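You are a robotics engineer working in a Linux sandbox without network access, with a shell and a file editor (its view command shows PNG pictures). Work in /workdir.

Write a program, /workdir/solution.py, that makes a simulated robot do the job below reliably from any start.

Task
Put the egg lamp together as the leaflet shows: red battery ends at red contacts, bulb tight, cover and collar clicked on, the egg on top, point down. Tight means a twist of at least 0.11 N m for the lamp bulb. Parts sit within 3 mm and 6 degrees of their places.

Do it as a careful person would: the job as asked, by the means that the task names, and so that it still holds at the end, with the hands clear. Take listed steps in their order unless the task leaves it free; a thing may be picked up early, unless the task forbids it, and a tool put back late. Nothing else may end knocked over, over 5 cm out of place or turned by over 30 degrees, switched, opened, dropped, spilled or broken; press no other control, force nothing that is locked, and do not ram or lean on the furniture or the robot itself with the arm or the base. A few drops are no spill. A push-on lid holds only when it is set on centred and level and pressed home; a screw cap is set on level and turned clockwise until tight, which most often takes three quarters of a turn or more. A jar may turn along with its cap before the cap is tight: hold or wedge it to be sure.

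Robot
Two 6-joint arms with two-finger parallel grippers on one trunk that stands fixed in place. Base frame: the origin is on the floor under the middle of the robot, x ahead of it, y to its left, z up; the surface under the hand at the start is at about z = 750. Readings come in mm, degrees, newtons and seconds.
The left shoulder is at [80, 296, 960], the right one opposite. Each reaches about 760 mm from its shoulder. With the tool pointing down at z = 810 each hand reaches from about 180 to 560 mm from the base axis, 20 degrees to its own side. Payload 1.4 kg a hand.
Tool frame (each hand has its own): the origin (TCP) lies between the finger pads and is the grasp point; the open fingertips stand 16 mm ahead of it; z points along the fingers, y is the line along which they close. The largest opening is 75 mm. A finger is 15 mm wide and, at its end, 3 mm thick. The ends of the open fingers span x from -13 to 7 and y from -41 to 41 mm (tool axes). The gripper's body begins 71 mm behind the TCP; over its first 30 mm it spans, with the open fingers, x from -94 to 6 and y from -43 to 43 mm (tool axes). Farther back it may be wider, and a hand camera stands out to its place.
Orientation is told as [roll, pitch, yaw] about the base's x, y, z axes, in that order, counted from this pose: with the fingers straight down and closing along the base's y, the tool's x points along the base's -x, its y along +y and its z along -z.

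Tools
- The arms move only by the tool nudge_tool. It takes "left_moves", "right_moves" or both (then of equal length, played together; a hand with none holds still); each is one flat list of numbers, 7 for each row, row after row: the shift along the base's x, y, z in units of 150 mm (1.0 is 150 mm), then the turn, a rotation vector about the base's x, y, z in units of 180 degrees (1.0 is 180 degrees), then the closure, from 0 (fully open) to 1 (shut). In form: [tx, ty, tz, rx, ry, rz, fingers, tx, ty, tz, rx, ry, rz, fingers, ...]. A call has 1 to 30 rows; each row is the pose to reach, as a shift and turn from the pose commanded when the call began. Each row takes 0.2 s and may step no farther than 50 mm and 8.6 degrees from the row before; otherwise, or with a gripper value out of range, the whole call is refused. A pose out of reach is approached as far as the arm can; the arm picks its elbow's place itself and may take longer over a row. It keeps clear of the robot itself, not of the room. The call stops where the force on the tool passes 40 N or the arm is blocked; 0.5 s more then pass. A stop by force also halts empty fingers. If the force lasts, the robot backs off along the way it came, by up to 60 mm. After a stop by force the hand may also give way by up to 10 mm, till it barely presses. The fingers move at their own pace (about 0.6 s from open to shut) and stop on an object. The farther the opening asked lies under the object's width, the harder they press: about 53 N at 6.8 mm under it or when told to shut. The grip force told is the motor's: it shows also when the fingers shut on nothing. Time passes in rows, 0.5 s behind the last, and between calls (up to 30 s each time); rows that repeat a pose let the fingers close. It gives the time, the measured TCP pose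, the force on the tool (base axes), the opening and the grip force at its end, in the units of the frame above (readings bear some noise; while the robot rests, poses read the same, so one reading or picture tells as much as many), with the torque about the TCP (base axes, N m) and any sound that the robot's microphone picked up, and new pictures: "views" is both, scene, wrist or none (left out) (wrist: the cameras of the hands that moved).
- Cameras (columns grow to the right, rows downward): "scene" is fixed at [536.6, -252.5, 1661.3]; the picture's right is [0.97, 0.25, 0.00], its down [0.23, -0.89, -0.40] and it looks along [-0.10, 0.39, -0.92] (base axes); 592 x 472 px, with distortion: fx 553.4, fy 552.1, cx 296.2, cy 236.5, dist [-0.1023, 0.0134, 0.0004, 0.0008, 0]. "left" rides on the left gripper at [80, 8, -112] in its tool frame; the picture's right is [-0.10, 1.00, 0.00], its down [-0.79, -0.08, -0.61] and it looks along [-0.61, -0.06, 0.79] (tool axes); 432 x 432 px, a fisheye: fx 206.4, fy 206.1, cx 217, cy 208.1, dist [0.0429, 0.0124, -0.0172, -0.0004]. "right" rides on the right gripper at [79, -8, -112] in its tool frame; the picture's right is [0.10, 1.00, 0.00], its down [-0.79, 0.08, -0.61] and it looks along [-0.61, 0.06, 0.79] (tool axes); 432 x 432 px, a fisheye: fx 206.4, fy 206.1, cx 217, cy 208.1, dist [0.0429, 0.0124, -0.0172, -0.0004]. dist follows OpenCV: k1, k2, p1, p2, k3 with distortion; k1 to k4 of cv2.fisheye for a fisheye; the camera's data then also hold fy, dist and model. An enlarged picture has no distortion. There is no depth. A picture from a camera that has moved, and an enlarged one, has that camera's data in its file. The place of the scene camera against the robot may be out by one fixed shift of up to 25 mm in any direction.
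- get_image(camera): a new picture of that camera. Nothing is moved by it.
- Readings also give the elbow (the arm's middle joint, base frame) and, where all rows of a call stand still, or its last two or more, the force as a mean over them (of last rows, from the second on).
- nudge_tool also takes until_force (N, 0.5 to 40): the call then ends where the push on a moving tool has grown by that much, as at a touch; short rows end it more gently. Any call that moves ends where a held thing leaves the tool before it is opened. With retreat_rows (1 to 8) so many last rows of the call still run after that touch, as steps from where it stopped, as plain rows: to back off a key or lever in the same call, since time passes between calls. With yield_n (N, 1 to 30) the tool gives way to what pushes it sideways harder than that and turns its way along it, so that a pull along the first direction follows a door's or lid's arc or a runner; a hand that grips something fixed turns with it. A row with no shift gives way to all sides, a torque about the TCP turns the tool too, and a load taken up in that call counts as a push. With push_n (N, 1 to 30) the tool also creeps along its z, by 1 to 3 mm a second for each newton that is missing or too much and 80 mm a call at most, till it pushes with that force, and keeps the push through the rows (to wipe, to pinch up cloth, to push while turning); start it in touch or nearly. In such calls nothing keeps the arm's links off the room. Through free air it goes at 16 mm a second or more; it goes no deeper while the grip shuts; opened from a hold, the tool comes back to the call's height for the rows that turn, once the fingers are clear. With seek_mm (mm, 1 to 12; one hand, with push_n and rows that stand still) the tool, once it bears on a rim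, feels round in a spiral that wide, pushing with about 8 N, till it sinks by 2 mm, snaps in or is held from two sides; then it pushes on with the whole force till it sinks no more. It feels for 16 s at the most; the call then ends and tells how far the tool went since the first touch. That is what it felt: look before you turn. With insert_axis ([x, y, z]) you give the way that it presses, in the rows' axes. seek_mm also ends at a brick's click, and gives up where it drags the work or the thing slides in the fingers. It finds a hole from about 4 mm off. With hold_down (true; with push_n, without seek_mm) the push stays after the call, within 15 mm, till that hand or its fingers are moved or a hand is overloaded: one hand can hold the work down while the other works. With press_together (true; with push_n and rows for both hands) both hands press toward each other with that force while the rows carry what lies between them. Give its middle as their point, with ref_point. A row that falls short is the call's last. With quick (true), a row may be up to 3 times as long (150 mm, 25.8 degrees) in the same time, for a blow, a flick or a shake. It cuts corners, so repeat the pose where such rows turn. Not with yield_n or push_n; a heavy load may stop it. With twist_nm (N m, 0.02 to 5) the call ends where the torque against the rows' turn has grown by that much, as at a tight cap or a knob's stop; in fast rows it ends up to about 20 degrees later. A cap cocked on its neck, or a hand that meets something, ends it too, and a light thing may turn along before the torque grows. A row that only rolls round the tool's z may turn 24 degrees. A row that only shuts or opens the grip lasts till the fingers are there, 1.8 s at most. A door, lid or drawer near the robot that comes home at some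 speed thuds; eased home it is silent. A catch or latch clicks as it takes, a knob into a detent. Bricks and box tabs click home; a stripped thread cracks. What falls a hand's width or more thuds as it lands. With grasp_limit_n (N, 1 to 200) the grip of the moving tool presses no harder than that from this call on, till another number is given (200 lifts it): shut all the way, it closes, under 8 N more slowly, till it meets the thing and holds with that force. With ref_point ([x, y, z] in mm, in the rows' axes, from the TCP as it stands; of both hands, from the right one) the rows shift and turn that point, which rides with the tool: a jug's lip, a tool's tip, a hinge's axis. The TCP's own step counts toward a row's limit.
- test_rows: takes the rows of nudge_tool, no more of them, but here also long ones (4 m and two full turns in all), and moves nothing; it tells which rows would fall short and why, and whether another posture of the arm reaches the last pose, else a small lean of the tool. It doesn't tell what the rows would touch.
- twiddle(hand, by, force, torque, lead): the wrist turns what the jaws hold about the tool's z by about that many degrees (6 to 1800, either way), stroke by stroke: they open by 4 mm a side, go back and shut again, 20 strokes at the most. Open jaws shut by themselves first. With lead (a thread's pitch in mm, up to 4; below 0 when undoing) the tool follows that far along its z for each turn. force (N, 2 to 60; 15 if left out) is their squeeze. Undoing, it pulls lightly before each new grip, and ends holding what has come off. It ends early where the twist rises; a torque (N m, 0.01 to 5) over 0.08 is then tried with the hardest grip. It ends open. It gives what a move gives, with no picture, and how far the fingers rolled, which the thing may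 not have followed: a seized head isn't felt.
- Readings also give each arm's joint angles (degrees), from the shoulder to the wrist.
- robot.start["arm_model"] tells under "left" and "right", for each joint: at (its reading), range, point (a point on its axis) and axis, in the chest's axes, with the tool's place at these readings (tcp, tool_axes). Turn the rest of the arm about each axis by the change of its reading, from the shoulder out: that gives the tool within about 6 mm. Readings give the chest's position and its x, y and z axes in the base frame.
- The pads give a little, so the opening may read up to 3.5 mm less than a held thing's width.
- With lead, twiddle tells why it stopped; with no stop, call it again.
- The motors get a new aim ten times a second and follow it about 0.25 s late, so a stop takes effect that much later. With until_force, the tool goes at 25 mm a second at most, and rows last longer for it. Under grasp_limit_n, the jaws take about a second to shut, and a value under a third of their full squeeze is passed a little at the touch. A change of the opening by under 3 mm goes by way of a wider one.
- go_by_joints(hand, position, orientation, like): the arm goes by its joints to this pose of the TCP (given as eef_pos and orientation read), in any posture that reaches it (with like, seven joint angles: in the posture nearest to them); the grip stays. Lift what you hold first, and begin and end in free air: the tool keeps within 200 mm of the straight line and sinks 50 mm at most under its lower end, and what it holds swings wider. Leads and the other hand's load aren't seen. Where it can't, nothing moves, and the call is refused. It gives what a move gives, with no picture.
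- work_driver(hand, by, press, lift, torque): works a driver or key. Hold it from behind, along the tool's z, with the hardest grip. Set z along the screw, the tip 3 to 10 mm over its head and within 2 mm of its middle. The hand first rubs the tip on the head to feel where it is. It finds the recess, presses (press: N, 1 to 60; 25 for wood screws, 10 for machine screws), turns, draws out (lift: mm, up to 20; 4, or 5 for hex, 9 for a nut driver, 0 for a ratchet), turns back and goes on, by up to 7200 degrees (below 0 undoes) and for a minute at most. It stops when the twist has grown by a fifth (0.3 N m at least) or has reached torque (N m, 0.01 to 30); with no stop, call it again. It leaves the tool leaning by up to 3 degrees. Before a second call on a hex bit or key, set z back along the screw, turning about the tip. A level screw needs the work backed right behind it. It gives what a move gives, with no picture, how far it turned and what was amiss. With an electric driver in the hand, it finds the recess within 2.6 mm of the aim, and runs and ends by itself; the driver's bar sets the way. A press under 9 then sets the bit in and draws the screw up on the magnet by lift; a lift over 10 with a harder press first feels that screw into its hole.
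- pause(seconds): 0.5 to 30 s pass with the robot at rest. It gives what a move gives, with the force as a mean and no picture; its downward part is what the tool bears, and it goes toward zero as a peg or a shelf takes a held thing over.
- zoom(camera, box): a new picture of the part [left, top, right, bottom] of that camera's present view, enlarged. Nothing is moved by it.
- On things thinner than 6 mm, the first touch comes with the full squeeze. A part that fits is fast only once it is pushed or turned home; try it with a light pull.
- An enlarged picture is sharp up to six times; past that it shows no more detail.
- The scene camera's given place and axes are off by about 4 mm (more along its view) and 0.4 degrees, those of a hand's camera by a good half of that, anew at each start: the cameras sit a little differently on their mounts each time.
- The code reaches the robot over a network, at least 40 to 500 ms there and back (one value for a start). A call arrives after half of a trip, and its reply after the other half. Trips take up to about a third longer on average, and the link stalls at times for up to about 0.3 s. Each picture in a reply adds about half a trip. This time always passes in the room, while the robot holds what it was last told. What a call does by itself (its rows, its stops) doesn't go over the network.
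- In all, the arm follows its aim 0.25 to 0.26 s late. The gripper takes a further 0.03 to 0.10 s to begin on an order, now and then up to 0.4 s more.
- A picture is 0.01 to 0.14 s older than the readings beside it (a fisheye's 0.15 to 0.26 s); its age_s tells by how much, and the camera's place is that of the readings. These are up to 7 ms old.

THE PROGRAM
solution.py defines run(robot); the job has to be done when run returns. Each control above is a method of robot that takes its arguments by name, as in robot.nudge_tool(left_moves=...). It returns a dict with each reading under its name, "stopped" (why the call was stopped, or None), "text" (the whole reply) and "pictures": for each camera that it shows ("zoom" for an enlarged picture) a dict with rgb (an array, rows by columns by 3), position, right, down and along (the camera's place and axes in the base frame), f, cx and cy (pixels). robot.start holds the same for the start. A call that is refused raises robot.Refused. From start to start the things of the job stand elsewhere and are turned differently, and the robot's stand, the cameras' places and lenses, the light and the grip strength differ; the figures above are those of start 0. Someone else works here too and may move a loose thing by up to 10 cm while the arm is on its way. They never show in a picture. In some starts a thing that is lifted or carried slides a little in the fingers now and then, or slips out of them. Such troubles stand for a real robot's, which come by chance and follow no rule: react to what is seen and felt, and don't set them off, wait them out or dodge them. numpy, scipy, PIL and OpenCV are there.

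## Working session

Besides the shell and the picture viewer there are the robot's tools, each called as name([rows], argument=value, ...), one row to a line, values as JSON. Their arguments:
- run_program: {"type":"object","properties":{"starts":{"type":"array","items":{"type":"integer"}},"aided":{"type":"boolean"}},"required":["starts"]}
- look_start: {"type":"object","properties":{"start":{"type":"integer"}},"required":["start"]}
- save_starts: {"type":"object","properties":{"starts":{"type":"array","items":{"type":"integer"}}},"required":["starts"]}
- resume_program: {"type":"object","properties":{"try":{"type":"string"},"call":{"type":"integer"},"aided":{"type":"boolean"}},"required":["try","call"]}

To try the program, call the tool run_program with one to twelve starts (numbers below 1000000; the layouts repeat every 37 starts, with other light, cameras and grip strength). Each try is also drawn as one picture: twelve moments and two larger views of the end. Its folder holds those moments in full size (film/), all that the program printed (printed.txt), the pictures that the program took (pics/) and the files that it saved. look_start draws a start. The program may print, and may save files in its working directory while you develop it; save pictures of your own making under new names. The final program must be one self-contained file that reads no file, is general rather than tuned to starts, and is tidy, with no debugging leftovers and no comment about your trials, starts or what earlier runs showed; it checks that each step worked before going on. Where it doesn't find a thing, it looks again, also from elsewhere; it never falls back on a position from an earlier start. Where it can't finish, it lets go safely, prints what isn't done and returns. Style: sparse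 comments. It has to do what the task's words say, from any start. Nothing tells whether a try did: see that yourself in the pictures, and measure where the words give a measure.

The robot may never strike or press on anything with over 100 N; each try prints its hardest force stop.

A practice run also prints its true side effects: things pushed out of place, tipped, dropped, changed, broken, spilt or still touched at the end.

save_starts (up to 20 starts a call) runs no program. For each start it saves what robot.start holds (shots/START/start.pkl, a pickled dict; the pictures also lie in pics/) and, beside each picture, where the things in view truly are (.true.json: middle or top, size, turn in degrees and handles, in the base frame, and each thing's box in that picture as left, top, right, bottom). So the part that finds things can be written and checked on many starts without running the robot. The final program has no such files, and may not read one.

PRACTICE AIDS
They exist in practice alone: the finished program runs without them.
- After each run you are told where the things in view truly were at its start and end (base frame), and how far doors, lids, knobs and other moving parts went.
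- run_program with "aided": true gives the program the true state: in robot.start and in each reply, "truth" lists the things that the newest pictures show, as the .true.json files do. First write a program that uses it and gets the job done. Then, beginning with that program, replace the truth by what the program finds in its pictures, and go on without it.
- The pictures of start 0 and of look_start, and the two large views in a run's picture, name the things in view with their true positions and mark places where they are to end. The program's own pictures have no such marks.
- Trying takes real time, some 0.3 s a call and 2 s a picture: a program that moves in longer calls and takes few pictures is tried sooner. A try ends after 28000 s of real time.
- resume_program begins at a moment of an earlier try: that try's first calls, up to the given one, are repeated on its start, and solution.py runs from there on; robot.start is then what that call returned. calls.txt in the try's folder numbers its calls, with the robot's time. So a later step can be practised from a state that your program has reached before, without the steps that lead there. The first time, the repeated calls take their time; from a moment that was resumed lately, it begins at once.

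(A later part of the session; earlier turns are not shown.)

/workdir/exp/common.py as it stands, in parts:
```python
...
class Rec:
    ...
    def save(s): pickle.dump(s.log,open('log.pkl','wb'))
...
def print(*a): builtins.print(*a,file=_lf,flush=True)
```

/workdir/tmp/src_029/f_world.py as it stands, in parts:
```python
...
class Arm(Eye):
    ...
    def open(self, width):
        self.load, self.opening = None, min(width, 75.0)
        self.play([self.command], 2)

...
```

run_program(starts=[224,225,226,227,228,229,230,231,232,233,234,235], aided=false)

```text
start 224: the program ran to its end; ended at 847 s after 318 calls; force stops 0; side effects: none; picture: runs/030_start224/film.png
truly, at the start (base frame, mm): egg lamp base middle [540.0, -84.0, 774.0], turned 56.0 degrees; battery middle [269.0, 98.0, 774.0], turned -44.0 degrees; battery middle [310.0, 141.0, 774.0], turned -44.0 degrees; lamp chimney middle [405.0, 287.0, 797.0], turned -91.0 degrees; lens middle [458.0, 163.0, 769.0], turned 112.0 degrees; white duck egg middle [383.0, -56.0, 789.0], turned 161.0 degrees; battery cover middle [319.0, 224.0, 783.0], turned -129.0 degrees; lamp bulb middle [372.0, 28.0, 784.0], turned 149.0 degrees; rubber collar middle [471.0, 48.0, 769.0], turned 115.0 degrees; lamp parts board middle [408.0, 127.0, 765.0], turned -44.0 degrees
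truly, at the end (base frame, mm): egg lamp base middle [517.0, -144.0, 774.0], turned 139.0 degrees; battery middle [534.0, -188.0, 793.0], turned -41.0 degrees; battery middle [562.0, -154.0, 793.0], turned 139.0 degrees; lamp chimney middle [485.0, -117.0, 817.0], turned -119.0 degrees; lens middle [485.0, -117.0, 856.0], turned 87.0 degrees; white duck egg middle [485.0, -117.0, 897.0], turned 129.0 degrees; battery cover middle [549.0, -172.0, 804.0], turned -41.0 degrees; lamp bulb middle [485.0, -117.0, 807.0], turned -50.0 degrees; rubber collar middle [485.0, -117.0, 868.0], turned 92.0 degrees; boiled egg middle [236.0, 794.0, 853.0], turned 164.0 degrees; boiled egg middle [105.0, 782.0, 850.0], turned -52.0 degrees; boiled egg middle [263.0, 833.0, 850.0], turned -144.0 degrees; partly peeled egg middle [194.0, 843.0, 884.0], turned 32.0 degrees; lamp parts board middle [408.0, 127.0, 765.0], turned -44.0 degrees; boiled egg middle [221.0, 852.0, 848.0], turned 152.0 degrees; wide aluminium pot middle [151.0, 840.0, 838.0], turned -45.0 degrees
truly, parts that move: timer dial turns from 0 (shut) to 355 (open) degrees: 0 at the start, 0 to 0 on the way, 0 at the end; kitchen scale tare button slides from 0 (shut) to 2 (open) mm: -0 at the start, -0 to -0 on the way, -0 at the end
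The lamp is put together.

start 225: the program ran to its end; ended at 1282 s after 422 calls; force stops 0; side effects: none; picture: runs/030_start225/film.png
truly, at the start (base frame, mm): egg lamp base middle [658.0, -38.0, 774.0], turned -144.0 degrees; battery middle [282.0, 160.0, 774.0], turned -58.0 degrees; battery middle [333.0, 191.0, 774.0], turned -58.0 degrees; lamp chimney middle [553.0, 168.0, 797.0], turned 127.0 degrees; lens middle [392.0, 135.0, 769.0], turned -22.0 degrees; white duck egg middle [387.0, -72.0, 772.0], turned 67.0 degrees; battery cover middle [400.0, 258.0, 784.0], turned -81.0 degrees; lamp bulb middle [289.0, 87.0, 784.0], turned 103.0 degrees; rubber collar middle [462.0, 83.0, 769.0], turned -58.0 degrees; lamp parts board middle [424.0, 154.0, 765.0], turned -58.0 degrees; egg lamp leaflet middle [722.0, 320.0, 883.0], turned -45.0 degrees
truly, at the end (base frame, mm): egg lamp base middle [495.0, -103.0, 774.0], turned 137.0 degrees; battery middle [541.0, -114.0, 793.0], turned 137.0 degrees; battery middle [510.0, -147.0, 793.0], turned -43.0 degrees; lamp chimney middle [465.0, -74.0, 817.0], turned 104.0 degrees; lens middle [465.0, -74.0, 856.0], turned -54.0 degrees; white duck egg middle [465.0, -74.0, 897.0], turned -169.0 degrees; battery cover middle [526.0, -131.0, 804.0], turned -42.0 degrees; lamp bulb middle [465.0, -74.0, 808.0], turned -107.0 degrees; rubber collar middle [465.0, -74.0, 868.0], turned -85.0 degrees; lamp parts board middle [424.0, 154.0, 765.0], turned -58.0 degrees; wide aluminium pot middle [151.0, 840.0, 838.0], turned -45.0 degrees
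truly, parts that move: timer dial turns from 0 (shut) to 355 (open) degrees: 0 at the start, 0 to 0 on the way, 0 at the end; kitchen scale tare button slides from 0 (shut) to 2 (open) mm: -0 at the start, -0 to -0 on the way, -0 at the end
The lamp is put together.

start 226: the program ran to its end; ended at 717 s after 318 calls; force stops 0; side effects: none; picture: runs/030_start226/film.png
truly, at the start (base frame, mm): egg lamp base middle [642.0, -97.0, 774.0], turned 29.0 degrees; battery middle [283.0, 84.0, 774.0], turned -44.0 degrees; battery middle [325.0, 128.0, 774.0], turned -44.0 degrees; lamp chimney middle [509.0, 136.0, 797.0], turned 54.0 degrees; lens middle [471.0, 222.0, 769.0], turned -74.0 degrees; white duck egg middle [390.0, -56.0, 789.0], turned 32.0 degrees; battery cover middle [387.0, 289.0, 782.0], turned 15.0 degrees; lamp bulb middle [317.0, 18.0, 784.0], turned -152.0 degrees; rubber collar middle [495.0, 25.0, 769.0], turned -69.0 degrees; lamp parts board middle [422.0, 114.0, 765.0], turned -44.0 degrees; egg lamp leaflet middle [716.0, 263.0, 883.0], turned -35.0 degrees
truly, at the end (base frame, mm): egg lamp base middle [500.0, -156.0, 774.0], turned 118.0 degrees; battery middle [500.0, -204.0, 793.0], turned -62.0 degrees; battery middle [540.0, -183.0, 793.0], turned 118.0 degrees; lamp chimney middle [480.0, -119.0, 817.0], turned 31.0 degrees; lens middle [480.0, -119.0, 856.0], turned -136.0 degrees; white duck egg middle [480.0, -119.0, 897.0], turned 9.0 degrees; battery cover middle [520.0, -193.0, 804.0], turned -62.0 degrees; lamp bulb middle [480.0, -119.0, 808.0], turned 1.0 degrees; rubber collar middle [480.0, -119.0, 868.0], turned -55.0 degrees; wide aluminium pot middle [186.0, 804.0, 838.0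], turned -45.0 degrees; lamp parts board middle [422.0, 114.0, 765.0], turned -44.0 degrees
truly, parts that move: kitchen scale tare button slides from 0 (shut) to 2 (open) mm: -0 at the start, -0 to -0 on the way, -0 at the end; timer dial turns from 0 (shut) to 355 (open) degrees: 0 at the start, 0 to 0 on the way, 0 at the end
The lamp is put together.

start 227: the program ran to its end; ended at 714 s after 300 calls; force stops 0; side effects: none; picture: runs/030_start227/film.png
truly, at the start (base frame, mm): egg lamp base middle [652.0, -77.0, 774.0], turned 128.0 degrees; battery middle [314.0, 67.0, 774.0], turned -34.0 degrees; battery middle [347.0, 117.0, 774.0], turned -34.0 degrees; lamp chimney middle [508.0, 169.0, 797.0], turned 62.0 degrees; lens middle [451.0, 101.0, 769.0], turned 143.0 degrees; white duck egg middle [434.0, -78.0, 781.0], turned 107.0 degrees; battery cover middle [343.0, 227.0, 782.0], turned -91.0 degrees; lamp bulb middle [412.0, 39.0, 784.0], turned 38.0 degrees; rubber collar middle [550.0, 69.0, 769.0], turned -31.0 degrees; lamp parts board middle [446.0, 120.0, 765.0], turned -34.0 degrees
truly, at the end (base frame, mm): egg lamp base middle [544.0, -164.0, 774.0], turned 148.0 degrees; battery middle [568.0, -203.0, 793.0], turned -32.0 degrees; battery middle [591.0, -166.0, 793.0], turned 148.0 degrees; lamp chimney middle [508.0, -142.0, 817.0], turned 19.0 degrees; lens middle [509.0, -142.0, 856.0], turned 122.0 degrees; white duck egg middle [509.0, -142.0, 897.0], turned 96.0 degrees; battery cover middle [580.0, -186.0, 804.0], turned 149.0 degrees; lamp bulb middle [509.0, -142.0, 808.0], turned -172.0 degrees; rubber collar middle [508.0, -142.0, 868.0], turned -22.0 degrees; partly peeled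 egg middle [229.0, 807.0, 884.0], turned 32.0 degrees; wide aluminium pot middle [186.0, 805.0, 838.0], turned -45.0 degrees; speckled boiled egg middle [289.0, 850.0, 860.0], turned 127.0 degrees; lamp parts board middle [446.0, 120.0, 765.0], turned -34.0 degrees
truly, parts that move: kitchen scale tare button slides from 0 (shut) to 2 (open) mm: -0 at the start, -0 to -0 on the way, -0 at the end; timer dial turns from 0 (shut) to 355 (open) degrees: 0 at the start, 0 to 0 on the way, 0 at the end
The lamp is put together.

start 228: the program ran to its end; ended at 699 s after 293 calls; force stops 0; side effects: none; picture: runs/030_start228/film.png
truly, at the start (base frame, mm): egg lamp base middle [634.0, -54.0, 774.0], turned 34.0 degrees; battery middle [269.0, 80.0, 774.0], turned -43.0 degrees; battery middle [310.0, 124.0, 774.0], turned -43.0 degrees; lamp chimney middle [438.0, 120.0, 797.0], turned 76.0 degrees; lens middle [482.0, 210.0, 769.0], turned 100.0 degrees; white duck egg middle [426.0, -44.0, 789.0], turned 87.0 degrees; battery cover middle [341.0, 237.0, 783.0], turned 83.0 degrees; lamp bulb middle [366.0, 34.0, 784.0], turned -23.0 degrees; rubber collar middle [490.0, 44.0, 769.0], turned 73.0 degrees; lamp parts board middle [408.0, 111.0, 765.0], turned -43.0 degrees
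truly, at the end (base frame, mm): egg lamp base middle [493.0, -150.0, 774.0], turned 59.0 degrees; battery middle [453.0, -175.0, 793.0], turned -121.0 degrees; battery middle [490.0, -198.0, 793.0], turned 58.0 degrees; lamp chimney middle [514.0, -114.0, 817.0], turned 62.0 degrees; lens middle [514.0, -114.0, 856.0], turned 28.0 degrees; white duck egg middle [514.0, -114.0, 897.0], turned 52.0 degrees; battery cover middle [471.0, -186.0, 804.0], turned 58.0 degrees; lamp bulb middle [515.0, -114.0, 808.0], turned 131.0 degrees; rubber collar middle [514.0, -114.0, 868.0], turned 44.0 degrees; wide aluminium pot middle [116.0, 804.0, 838.0], turned -45.0 degrees; lamp parts board middle [408.0, 112.0, 765.0], turned -43.0 degrees
truly, parts that move: timer dial turns from 0 (shut) to 355 (open) degrees: 0 at the start, 0 to 0 on the way, 0 at the end; kitchen scale tare button slides from 0 (shut) to 2 (open) mm: -0 at the start, -0 to -0 on the way, -0 at the end
The lamp is put together.

start 229: the program ran to its end; ended at 757 s after 289 calls; force stops 0; side effects: none; picture: runs/030_start229/film.png
truly, at the start (base frame, mm): egg lamp base middle [653.0, -72.0, 774.0], turned -102.0 degrees; battery middle [257.0, 42.0, 774.0], turned -47.0 degrees; battery middle [301.0, 83.0, 774.0], turned -47.0 degrees; lamp chimney middle [530.0, 84.0, 797.0], turned -33.0 degrees; lens middle [361.0, 38.0, 769.0], turned 60.0 degrees; white duck egg middle [378.0, -64.0, 790.0], turned -47.0 degrees; battery cover middle [374.0, 251.0, 781.0], turned 20.0 degrees; lamp bulb middle [323.0, -37.0, 784.0], turned -35.0 degrees; rubber collar middle [448.0, 1.0, 769.0], turned -47.0 degrees; lamp parts board middle [397.0, 63.0, 765.0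], turned -47.0 degrees
truly, at the end (base frame, mm): egg lamp base middle [508.0, -147.0, 774.0], turned -128.0 degrees; battery middle [551.0, -128.0, 793.0], turned 52.0 degrees; battery middle [516.0, -101.0, 793.0], turned -128.0 degrees; lamp chimney middle [482.0, -180.0, 817.0], turned -55.0 degrees; lens middle [482.0, -180.0, 856.0], turned 27.0 degrees; white duck egg middle [482.0, -180.0, 897.0], turned -67.0 degrees; battery cover middle [534.0, -114.0, 804.0], turned 52.0 degrees; lamp bulb middle [482.0, -180.0, 808.0], turned 117.0 degrees; rubber collar middle [482.0, -180.0, 868.0], turned -41.0 degrees; boiled egg middle [221.0, 628.0, 841.0], turned -8.0 degrees; boiled egg middle [258.0, 653.0, 842.0], turned -144.0 degrees; boiled egg middle [165.0, 654.0, 851.0], turned -171.0 degrees; boiled egg middle [220.0, 671.0, 847.0], turned 60.0 degrees; boiled egg middle [120.0, 656.0, 860.0], turned -56.0 degrees; partly peeled egg middle [194.0, 772.0, 884.0], turned 32.0 degrees; wide aluminium pot middle [151.0, 769.0, 838.0], turned -45.0 degrees
truly, parts that move: timer dial turns from 0 (shut) to 355 (open) degrees: 0 at the start, 0 to 0 on the way, 0 at the end; kitchen scale tare button slides from 0 (shut) to 2 (open) mm: -0 at the start, -0 to -0 on the way, -0 at the end
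The lamp is put together.

start 230: the program ran to its end; ended at 781 s after 332 calls; force stops 0; side effects: none; picture: runs/030_start230/film.png
truly, at the start (base frame, mm): egg lamp base middle [695.0, -25.0, 774.0], turned -19.0 degrees; battery middle [299.0, 57.0, 774.0], turned -43.0 degrees; battery middle [340.0, 101.0, 774.0], turned -43.0 degrees; lamp chimney middle [520.0, 122.0, 797.0], turned -102.0 degrees; lens middle [427.0, 71.0, 769.0], turned -43.0 degrees; white duck egg middle [431.0, -80.0, 789.0], turned -43.0 degrees; battery cover middle [386.0, 185.0, 784.0], turned -98.0 degrees; lamp bulb middle [342.0, -11.0, 784.0], turned -163.0 degrees; rubber collar middle [493.0, 31.0, 769.0], turned -43.0 degrees; lamp parts board middle [437.0, 89.0, 765.0], turned -43.0 degrees; egg lamp leaflet middle [746.0, 254.0, 883.0], turned -49.0 degrees
truly, at the end (base frame, mm): egg lamp base middle [521.0, -156.0, 774.0], turned 117.0 degrees; battery middle [521.0, -204.0, 793.0], turned -63.0 degrees; battery middle [560.0, -183.0, 793.0], turned 117.0 degrees; lamp chimney middle [501.0, -119.0, 817.0], turned -135.0 degrees; lens middle [501.0, -119.0, 856.0], turned -63.0 degrees; white duck egg middle [502.0, -119.0, 897.0], turned -53.0 degrees; battery cover middle [540.0, -193.0, 804.0], turned 117.0 degrees; lamp bulb middle [502.0, -118.0, 808.0], turned -2.0 degrees; rubber collar middle [501.0, -119.0, 868.0], turned -54.0 degrees; boiled egg middle [341.0, 786.0, 840.0], turned -44.0 degrees; wide aluminium pot middle [186.0, 804.0, 838.0], turned -45.0 degrees
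truly, parts that move: kitchen scale tare button slides from 0 (shut) to 2 (open) mm: -0 at the start, -0 to -0 on the way, -0 at the end; timer dial turns from 0 (shut) to 355 (open) degrees: 0 at the start, 0 to 0 on the way, 0 at the end
The lamp is put together.

start 231: the program ran to its end; ended at 820 s after 325 calls; force stops 0; side effects: none; picture: runs/030_start231/film.png
truly, at the start (base frame, mm): egg lamp base middle [682.0, -31.0, 774.0], turned 18.0 degrees; battery middle [313.0, 81.0, 774.0], turned -37.0 degrees; battery middle [348.0, 129.0, 774.0], turned -37.0 degrees; lamp chimney middle [551.0, 182.0, 797.0], turned 49.0 degrees; lens middle [424.0, 148.0, 769.0], turned -113.0 degrees; white duck egg middle [436.0, -53.0, 789.0], turned 57.0 degrees; battery cover middle [351.0, 237.0, 782.0], turned 33.0 degrees; lamp bulb middle [405.0, 0.0, 784.0], turned 30.0 degrees; rubber collar middle [508.0, 46.0, 769.0], turned -108.0 degrees; lamp parts board middle [447.0, 128.0, 765.0], turned -37.0 degrees; egg lamp leaflet middle [742.0, 276.0, 883.0], turned -53.0 degrees
truly, at the end (base frame, mm): egg lamp base middle [522.0, -153.0, 774.0], turned 126.0 degrees; battery middle [528.0, -200.0, 793.0], turned -53.0 degrees; battery middle [563.0, -173.0, 793.0], turned 126.0 degrees; lamp chimney middle [497.0, -120.0, 817.0], turned 32.0 degrees; lens middle [497.0, -120.0, 856.0], turned -138.0 degrees; white duck egg middle [497.0, -120.0, 897.0], turned 31.0 degrees; battery cover middle [547.0, -187.0, 804.0], turned -54.0 degrees; lamp bulb middle [497.0, -120.0, 808.0], turned 117.0 degrees; rubber collar middle [497.0, -120.0, 868.0], turned -109.0 degrees; boiled egg middle [155.0, 692.0, 860.0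], turned -56.0 degrees; partly peeled egg middle [230.0, 807.0, 884.0], turned 32.0 degrees; wide aluminium pot middle [186.0, 804.0, 838.0], turned -45.0 degrees; speckled boiled egg middle [290.0, 850.0, 860.0], turned 127.0 degrees; lamp parts board middle [447.0, 128.0, 765.0], turned -37.0 degrees
truly, parts that move: timer dial turns from 0 (shut) to 355 (open) degrees: 0 at the start, 0 to 0 on the way, 0 at the end; kitchen scale tare button slides from 0 (shut) to 2 (open) mm: -0 at the start, -0 to -0 on the way, -0 at the end
The lamp is put together.

start 232: the program ran to its end; ended at 824 s after 349 calls; force stops 0; side effects: none; picture: runs/030_start232/film.png
truly, at the start (base frame, mm): egg lamp base middle [668.0, -84.0, 774.0], turned -134.0 degrees; battery middle [318.0, 113.0, 774.0], turned -59.0 degrees; battery middle [370.0, 144.0, 774.0], turned -59.0 degrees; lamp chimney middle [574.0, 79.0, 797.0], turned -59.0 degrees; lens middle [517.0, 120.0, 769.0], turned -149.0 degrees; white duck egg middle [412.0, -55.0, 789.0], turned 138.0 degrees; battery cover middle [405.0, 252.0, 781.0], turned -26.0 degrees; lamp bulb middle [319.0, 46.0, 784.0], turned -156.0 degrees; rubber collar middle [496.0, 33.0, 769.0], turned -59.0 degrees; lamp parts board middle [460.0, 105.0, 765.0], turned -59.0 degrees
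truly, at the end (base frame, mm): egg lamp base middle [548.0, -165.0, 774.0], turned 135.0 degrees; battery middle [562.0, -210.0, 793.0], turned -45.0 degrees; battery middle [593.0, -179.0, 793.0], turned 135.0 degrees; lamp chimney middle [519.0, -136.0, 817.0], turned -73.0 degrees; lens middle [518.0, -136.0, 856.0], turned -153.0 degrees; white duck egg middle [519.0, -135.0, 897.0], turned 109.0 degrees; battery cover middle [578.0, -195.0, 804.0], turned -44.0 degrees; lamp bulb middle [519.0, -136.0, 808.0], turned -10.0 degrees; rubber collar middle [519.0, -136.0, 868.0], turned -50.0 degrees; partly peeled egg middle [229.0, 807.0, 884.0], turned 32.0 degrees; wide aluminium pot middle [186.0, 805.0, 838.0], turned -45.0 degrees
truly, parts that move: timer dial turns from 0 (shut) to 355 (open) degrees: 0 at the start, 0 to 0 on the way, 0 at the end; kitchen scale tare button slides from 0 (shut) to 2 (open) mm: -0 at the start, -0 to -0 on the way, -0 at the end
The lamp is put together.

start 233: the program ran to its end; ended at 757 s after 309 calls; force stops 0; side effects: none; picture: runs/030_start233/film.png
truly, at the start (base frame, mm): egg lamp base middle [643.0, -142.0, 774.0], turned -108.0 degrees; battery middle [319.0, 24.0, 774.0], turned -42.0 degrees; battery middle [359.0, 69.0, 774.0], turned -42.0 degrees; lamp chimney middle [600.0, 91.0, 797.0], turned -147.0 degrees; lens middle [521.0, 129.0, 769.0], turned 53.0 degrees; white duck egg middle [413.0, -106.0, 789.0], turned 152.0 degrees; battery cover middle [430.0, 177.0, 784.0], turned -63.0 degrees; lamp bulb middle [387.0, -27.0, 784.0], turned -42.0 degrees; rubber collar middle [513.0, 2.0, 769.0], turned -42.0 degrees; lamp parts board middle [457.0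, 59.0, 765.0], turned -42.0 degrees
truly, at the end (base frame, mm): egg lamp base middle [521.0, -179.0, 774.0], turned -136.0 degrees; battery middle [566.0, -165.0, 793.0], turned 44.0 degrees; battery middle [534.0, -134.0, 793.0], turned -136.0 degrees; lamp chimney middle [490.0, -208.0, 817.0], turned 169.0 degrees; lens middle [490.0, -208.0, 856.0], turned 31.0 degrees; white duck egg middle [490.0, -208.0, 897.0], turned 119.0 degrees; battery cover middle [551.0, -149.0, 804.0], turned -135.0 degrees; lamp bulb middle [491.0, -208.0, 808.0], turned 112.0 degrees; rubber collar middle [490.0, -208.0, 868.0], turned -61.0 degrees; partly peeled egg middle [229.0, 737.0, 884.0], turned 32.0 degrees; wide aluminium pot middle [186.0, 734.0, 838.0], turned -45.0 degrees; speckled boiled egg middle [289.0, 779.0, 860.0], turned 127.0 degrees
truly, parts that move: timer dial turns from 0 (shut) to 355 (open) degrees: 0 at the start, 0 to 0 on the way, 0 at the end; kitchen scale tare button slides from 0 (shut) to 2 (open) mm: -0 at the start, -0 to -0 on the way, -0 at the end
The lamp is put together.

start 234: the program ran to its end; ended at 968 s after 395 calls; force stops 0; side effects: none; picture: runs/030_start234/film.png
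truly, at the start (base frame, mm): egg lamp base middle [708.0, -8.0, 774.0], turned 35.0 degrees; battery middle [355.0, 108.0, 774.0], turned -45.0 degrees; battery middle [398.0, 150.0, 774.0], turned -45.0 degrees; lamp chimney middle [583.0, 147.0, 797.0], turned -50.0 degrees; lens middle [484.0, 117.0, 769.0], turned -45.0 degrees; white duck egg middle [525.0, 2.0, 789.0], turned -124.0 degrees; battery cover middle [346.0, 309.0, 776.0], turned 124.0 degrees; lamp bulb middle [438.0, 67.0, 784.0], turned -10.0 degrees; rubber collar middle [548.0, 74.0, 769.0], turned -45.0 degrees; lamp parts board middle [495.0, 135.0, 765.0], turned -45.0 degrees
truly, at the end (base frame, mm): egg lamp base middle [556.0, -131.0, 774.0], turned 121.0 degrees; battery middle [559.0, -179.0, 793.0], turned -59.0 degrees; battery middle [597.0, -154.0, 793.0], turned 121.0 degrees; lamp chimney middle [534.0, -95.0, 817.0], turned -91.0 degrees; lens middle [534.0, -96.0, 856.0], turned -60.0 degrees; white duck egg middle [535.0, -95.0, 897.0], turned -135.0 degrees; battery cover middle [578.0, -167.0, 804.0], turned 122.0 degrees; lamp bulb middle [534.0, -95.0, 808.0], turned 149.0 degrees; rubber collar middle [534.0, -95.0, 868.0], turned -38.0 degrees; partly peeled egg middle [265.0, 843.0, 884.0], turned 32.0 degrees; wide aluminium pot middle [222.0, 840.0, 838.0], turned -45.0 degrees
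truly, parts that move: kitchen scale tare button slides from 0 (shut) to 2 (open) mm: -0 at the start, -0 to -0 on the way, -0 at the end; timer dial turns from 0 (shut) to 355 (open) degrees: 0 at the start, 0 to 0 on the way, 0 at the end
The lamp is put together.

start 235: the program ran to its end; ended at 880 s after 366 calls; force stops 0; side effects: none; picture: runs/030_start235/film.png
truly, at the start (base frame, mm): egg lamp base middle [598.0, 13.0, 774.0], turned 164.0 degrees; battery middle [290.0, 204.0, 774.0], turned -44.0 degrees; battery middle [331.0, 248.0, 774.0], turned -44.0 degrees; lamp chimney middle [580.0, 254.0, 797.0], turned -1.0 degrees; lens middle [374.0, 378.0, 766.0], turned 166.0 degrees; white duck egg middle [418.0, 107.0, 790.0], turned -43.0 degrees; battery cover middle [472.0, 317.0, 784.0], turned 37.0 degrees; lamp bulb middle [356.0, 151.0, 784.0], turned -44.0 degrees; rubber collar middle [483.0, 176.0, 769.0], turned -44.0 degrees; lamp parts board middle [429.0, 235.0, 765.0], turned -43.0 degrees
truly, at the end (base frame, mm): egg lamp base middle [492.0, -52.0, 774.0], turned 142.0 degrees; lamp chimney middle [459.0, -26.0, 817.0], turned -39.0 degrees; lens middle [459.0, -25.0, 856.0], turned 21.0 degrees; white duck egg middle [459.0, -26.0, 897.0], turned -70.0 degrees; battery cover middle [526.0, -78.0, 804.0], turned -38.0 degrees; rubber collar middle [459.0, -26.0, 868.0], turned -83.0 degrees; lamp parts board middle [429.0, 235.0, 765.0], turned -43.0 degrees; boiled egg middle [119.0, 798.0, 860.0], turned -56.0 degrees
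truly, parts that move: timer dial turns from 0 (shut) to 355 (open) degrees: 0 at the start, 0 to 0 on the way, 0 at the end; kitchen scale tare button slides from 0 (shut) to 2 (open) mm: -0 at the start, -0 to -0 on the way, -0 at the end
The lamp is put together.
```

```bash
cd /workdir && cmp solution.py tmp/final_029.py && echo same && python3 tmp/v.py 030
```

```text
same
runs/030_start224 recoveries at calls [('32', '131.5')] hand snaps later ['049_right', '051_right', '063_right', '075_right']
runs/030_start225 recoveries at calls [('53', '216.2'), ('64', '268.5'), ('75', '320.3'), ('85', '369.9'), ('96', '421.2')] hand snaps later ['052_right', '055_right', '074_right', '076_right', '086_right', '089_right', '099_right', '101_right', '111_right', '113_right', '123_right', '125_right', '159_right', '172_right']
runs/030_start226 recoveries at calls [('58', '153.9')] hand snaps later ['046_right', '060_right', '080_left', '083_left']
runs/030_start227 recoveries at calls [] hand snaps later ['054_right']
runs/030_start228 recoveries at calls [] hand snaps later ['052_right', '065_right']
runs/030_start229 recoveries at calls [] hand snaps later ['049_right']
runs/030_start230 recoveries at calls [] hand snaps later ['048_right', '082_right', '095_right', '107_right']
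runs/030_start231 recoveries at calls [] hand snaps later ['052_right', '064_right', '076_right']
runs/030_start232 recoveries at calls [] hand snaps later ['069_right', '081_right']
runs/030_start233 recoveries at calls [] hand snaps later ['054_right']
runs/030_start234 recoveries at calls [] hand snaps later ['068_right', '081_right', '094_right', '106_right']
runs/030_start235 recoveries at calls [('28', '93.2')] hand snaps later ['045_left', '047_left', '064_right', '076_right', '327_left', '330_left']
```

View /workdir/tmp/a.png

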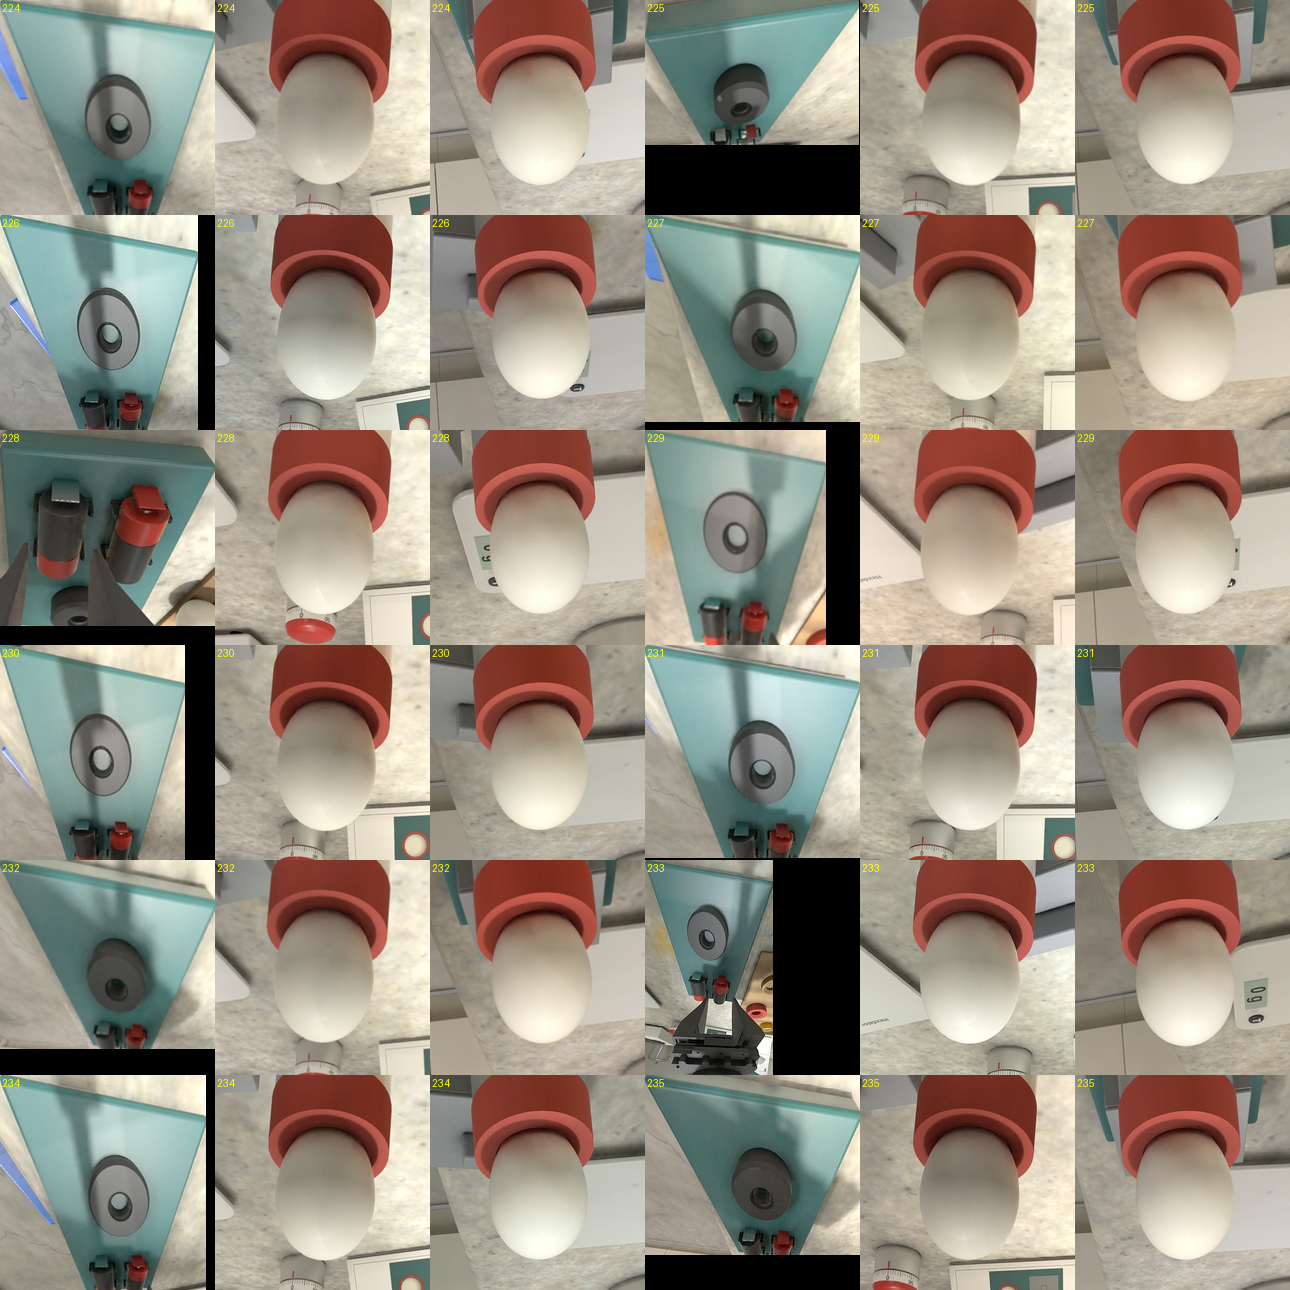

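```bash
cd /workdir && cat tmp/v.py; echo ------; cat tmp/w.py; for d in runs/030_*; do echo $d; cat $d/printed.txt | tail -3; done
```

```text
import sys,glob,re
from PIL import Image, ImageDraw
import numpy as np
ds=sorted(glob.glob(f'runs/{sys.argv[1]}_start*'));S=215
W=Image.new('RGB',(6*S,6*S))
def br(im):
    a=np.array(im.convert('RGB'))/1.;a=(np.clip(a/np.percentile(a,99.5),0,1)**.7*255).astype(np.uint8);return Image.fromarray(a)
for i,d in enumerate(ds):
    P=sorted(glob.glob(d+'/pics/*.png'));Z=[p for p in P if 'zoom' in p]
    sc=[k for k,p in enumerate(P) if 'scene' in p][2:]
    def redteal(p):
        a=np.array(Image.open(p).convert('RGB')).astype(float)+10
        from scipy import ndimage as N
        teal=N.binary_opening((a[...,1]>1.2*a[...,0])&(a[...,1]>0.9*a[...,2]),iterations=2)
        if teal.sum()<2000:return 0,None
        y,x=np.nonzero(teal);box=(x.min(),y.min(),x.max(),y.max())
        red=N.binary_opening((a[...,0]>2.2*a[...,1])[box[1]:box[3],box[0]:box[2]])
        return red.sum(),box
    p=P[sc[2]-1];box=redteal(p)[1]
    ims=[Image.open(p).crop(box) if box else Image.open(p),Image.open(Z[-3]),Image.open(Z[-1])]
    for k,im in enumerate(ims):
        f=S/max(im.size);im=br(im).resize((int(im.width*f),int(im.height*f)),Image.LANCZOS);ImageDraw.Draw(im).text((2,2),d[-3:],fill='yellow');W.paste(im,((i%2*3+k)*S,i//2*S))
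    C=[l.split() for l in open(d+'/calls.txt')]
    print(d,'recoveries at calls',[(a[0],a[1]) for a,b in zip(C,C[1:]) if a[3]==b[3]=='go_by_joints'],'hand snaps later',[p[-13:-4].strip('/s') for p in P if re.search('left|right',p.split('/')[-1])][10:])
W.save('tmp/a.png')
------
"pictures around each recovery or later search of clean runs"
import sys,glob,re,os
from PIL import Image, ImageDraw
import numpy as np
S=180;rows=[]
def br(im):
    a=np.array(im.convert('RGB'))/1.;a=(np.clip(a/np.percentile(a,99.5),0,1)**.7*255).astype(np.uint8);return Image.fromarray(a)
for d in sorted(glob.glob(f'runs/{sys.argv[1]}_start*')):
    P=sorted(glob.glob(d+'/pics/*.png'))[3:];C=[l.split() for l in open(d+'/calls.txt')]
    shots=[int(c[0]) for c in C if c[3] in('zoom','get_image')];assert len(shots)==len(P)
    ev=[sum(s<int(a[0]) for s in shots) for a,b in zip(C,C[1:]) if a[3]==b[3]=='go_by_joints']
    hand=lambda p:bool(re.search('left|right',os.path.basename(p)))
    for k in ev: rows.append((d,P[k-3:k+4]))
    for k in range(13,len(P)-1):
        if hand(P[k]) and hand(P[k+1]) and k not in ev:
            prev=[p for p in P[:k-1] if 'scene' in p][-1:];rows.append((d,prev+P[k-2:k+4]))
W=Image.new('RGB',(7*S,len(rows)*S))
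for i,(d,ps) in enumerate(rows):
    for k,p in enumerate(ps):
        im=Image.open(p)
        if 'scene' in p: im=im.crop((120,120,440,380))
        f=S/max(im.size);im=br(im).resize((int(im.width*f),int(im.height*f)),Image.LANCZOS);ImageDraw.Draw(im).text((2,2),d[-3:]+' '+os.path.basename(p)[:-4],fill='blue');W.paste(im,(k*S,i*S))
W.save('tmp/a.png')
runs/030_start224
The lamp is put together.
runs/030_start225
The lamp is put together.
runs/030_start226
The lamp is put together.
runs/030_start227
The lamp is put together.
runs/030_start228
The lamp is put together.
runs/030_start229
The lamp is put together.
runs/030_start230
The lamp is put together.
runs/030_start231
The lamp is put together.
runs/030_start232
The lamp is put together.
runs/030_start233
The lamp is put together.
runs/030_start234
The lamp is put together.
runs/030_start235
The lamp is put together.
```

```bash
cd /workdir && python3 tmp/w.py 030 && python3 -c "
from PIL import Image
im=Image.open('tmp/a.png');print(im.size)
h=im.height//180;k=(h+1)//2*180
im.crop((0,0,im.width,k)).save('tmp/rec_030_a.png');im.crop((0,k,im.width,im.height)).save('tmp/rec_030_b.png')"; sed -n 20,135p runs/030_start225/calls.txt | cut -c1-170; ls runs/030_start225 runs/030_start225/pics/*.png | tr '\n' ' ' | sed 's#runs/030_start225/pics/##g' | cut -c1-3500
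```

```text
(1260, 1800)
20 57.3 s zoom
21 65.6 s nudge_tool
22 66.0 s get_image
23 72.6 s nudge_tool
24 73.0 s get_image
25 108.2 s nudge_tool
26 112.8 s nudge_tool
27 113.2 s zoom
28 117.2 s nudge_tool
29 117.6 s zoom
30 121.6 s nudge_tool
31 122.0 s zoom
32 127.3 s nudge_tool
33 132.5 s nudge_tool
34 132.9 s zoom
35 137.1 s nudge_tool
36 137.5 s zoom
37 142.4 s nudge_tool
38 142.7 s get_image
39 147.2 s nudge_tool
40 147.6 s get_image
41 153.8 s nudge_tool
42 154.2 s zoom
43 160.6 s nudge_tool
44 160.9 s zoom
45 167.3 s nudge_tool
46 167.7 s get_image
47 173.3 s nudge_tool
48 173.7 s zoom
49 206.9 s nudge_tool
50 212.7 s nudge_tool
51 213.1 s zoom
52 215.1 s nudge_tool
53 216.2 s go_by_joints
54 217.3 s go_by_joints
55 222.1 s nudge_tool
56 222.5 s get_image
57 226.9 s nudge_tool
58 227.3 s get_image
59 231.5 s nudge_tool
60 231.8 s zoom
61 265.0 s nudge_tool
62 265.3 s zoom
63 267.4 s nudge_tool
64 268.5 s go_by_joints
65 269.6 s go_by_joints
66 274.3 s nudge_tool
67 274.7 s get_image
68 279.1 s nudge_tool
69 279.5 s get_image
70 283.9 s nudge_tool
71 284.3 s zoom
72 316.8 s nudge_tool
73 317.2 s zoom
74 319.2 s nudge_tool
75 320.3 s go_by_joints
76 321.3 s go_by_joints
77 326.1 s nudge_tool
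78 326.4 s get_image
79 330.9 s nudge_tool
80 331.2 s get_image
81 335.7 s nudge_tool
82 336.1 s zoom
83 368.0 s nudge_tool
84 368.4 s zoom
85 369.9 s go_by_joints
86 371.0 s go_by_joints
87 375.7 s nudge_tool
88 376.1 s get_image
89 380.6 s nudge_tool
90 381.0 s get_image
91 385.4 s nudge_tool
92 385.8 s zoom
93 417.6 s nudge_tool
94 418.0 s zoom
95 420.1 s nudge_tool
96 421.2 s go_by_joints
97 422.4 s go_by_joints
98 427.1 s nudge_tool
99 427.5 s get_image
100 432.0 s nudge_tool
101 432.4 s get_image
102 436.8 s nudge_tool
103 437.2 s zoom
104 469.2 s nudge_tool
105 469.7 s zoom
106 474.0 s nudge_tool
107 474.3 s zoom
108 476.4 s nudge_tool
109 479.4 s nudge_tool
110 481.5 s nudge_tool
111 481.9 s zoom
112 489.4 s nudge_tool
113 491.5 s nudge_tool
114 491.8 s zoom
115 494.4 s nudge_tool
116 494.7 s zoom
117 496.7 s nudge_tool
118 498.6 s nudge_tool
119 500.0 s nudge_tool
120 501.7 s nudge_tool
121 504.9 s nudge_tool
122 511.8 s nudge_tool
123 512.1 s zoom
124 516.1 s nudge_tool
125 516.5 s zoom
126 518.8 s nudge_tool
127 520.7 s nudge_tool
128 524.6 s nudge_tool
129 526.3 s nudge_tool
130 528.0 s nudge_tool
131 530.6 s nudge_tool
132 531.2 s get_image
133 536.7 s nudge_tool
134 537.0 s zoom
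135 540.8 s nudge_tool
000_left.png 000_right.png 000_scene.png 004_scene.png 007_left.png 008_zoom.png 011_left.png 012_zoom.png 015_left.png 018_left.png 023_right.png 024_zoom.png 027_right.png 028_zoom.png 031_right.png 034_right.png 038_zoom.png 041_zoom.png 043_zoom.png 047_zoom.png 050_zoom.png 052_right.png 055_right.png 057_zoom.png 060_zoom.png 062_scene.png 064_zoom.png 068_zoom.png 074_right.png 076_right.png 078_zoom.png 081_zoom.png 086_right.png 089_right.png 091_zoom.png 094_zoom.png 099_right.png 101_right.png 104_zoom.png 107_zoom.png 111_right.png 113_right.png 115_zoom.png 118_zoom.png 123_right.png 125_right.png 127_zoom.png 130_zoom.png 132_zoom.png 136_zoom.png 139_zoom.png 142_zoom.png 149_zoom.png 151_zoom.png 159_right.png 161_zoom.png 163_zoom.png 172_right.png 174_scene.png 177_zoom.png 179_zoom.png 183_zoom.png 186_zoom.png 188_zoom.png 196_zoom.png 199_scene.png 202_zoom.png 208_zoom.png 210_zoom.png 214_zoom.png 217_zoom.png 219_zoom.png 225_zoom.png 227_scene.png 229_zoom.png 231_zoom.png 234_zoom.png 237_zoom.png 239_zoom.png 248_zoom.png 250_scene.png 252_zoom.png 254_zoom.png 257_zoom.png 259_zoom.png 261_zoom.png 268_zoom.png 270_zoom.png 272_zoom.png 280_zoom.png 282_zoom.png 284_zoom.png 293_zoom.png 295_zoom.png 297_zoom.png 305_zoom.png 308_zoom.png 310_zoom.png 318_zoom.png 320_zoom.png 322_zoom.png 329_zoom.png 332_zoom.png 334_zoom.png 342_zoom.png 344_zoom.png 346_zoom.png 355_zoom.png 357_scene.png 359_zoom.png 361_zoom.png 365_zoom.png 368_zoom.png 370_zoom.png 377_zoom.png 379_scene.png 382_zoom.png 384_zoom.png 388_zoom.png 390_zoom.png 392_zoom.png 399_zoom.png 401_zoom.png 403_scene.png 405_zoom.png 407_zoom.png 410_zoom.png 412_zoom.png 414_zoom.png 430_zoom.png 432_scene.png 434_zoom.png 436_zoom.png 439_zoom.png 441_zoom.png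 443_zoom.png 451_zoom.png 452_zoom.png 454_zoom.png 455_zoom.png 459_zoom.png 460_zoom.png  runs/030_start225: calls.txt film film.png pics printed.txt solution.py 
```

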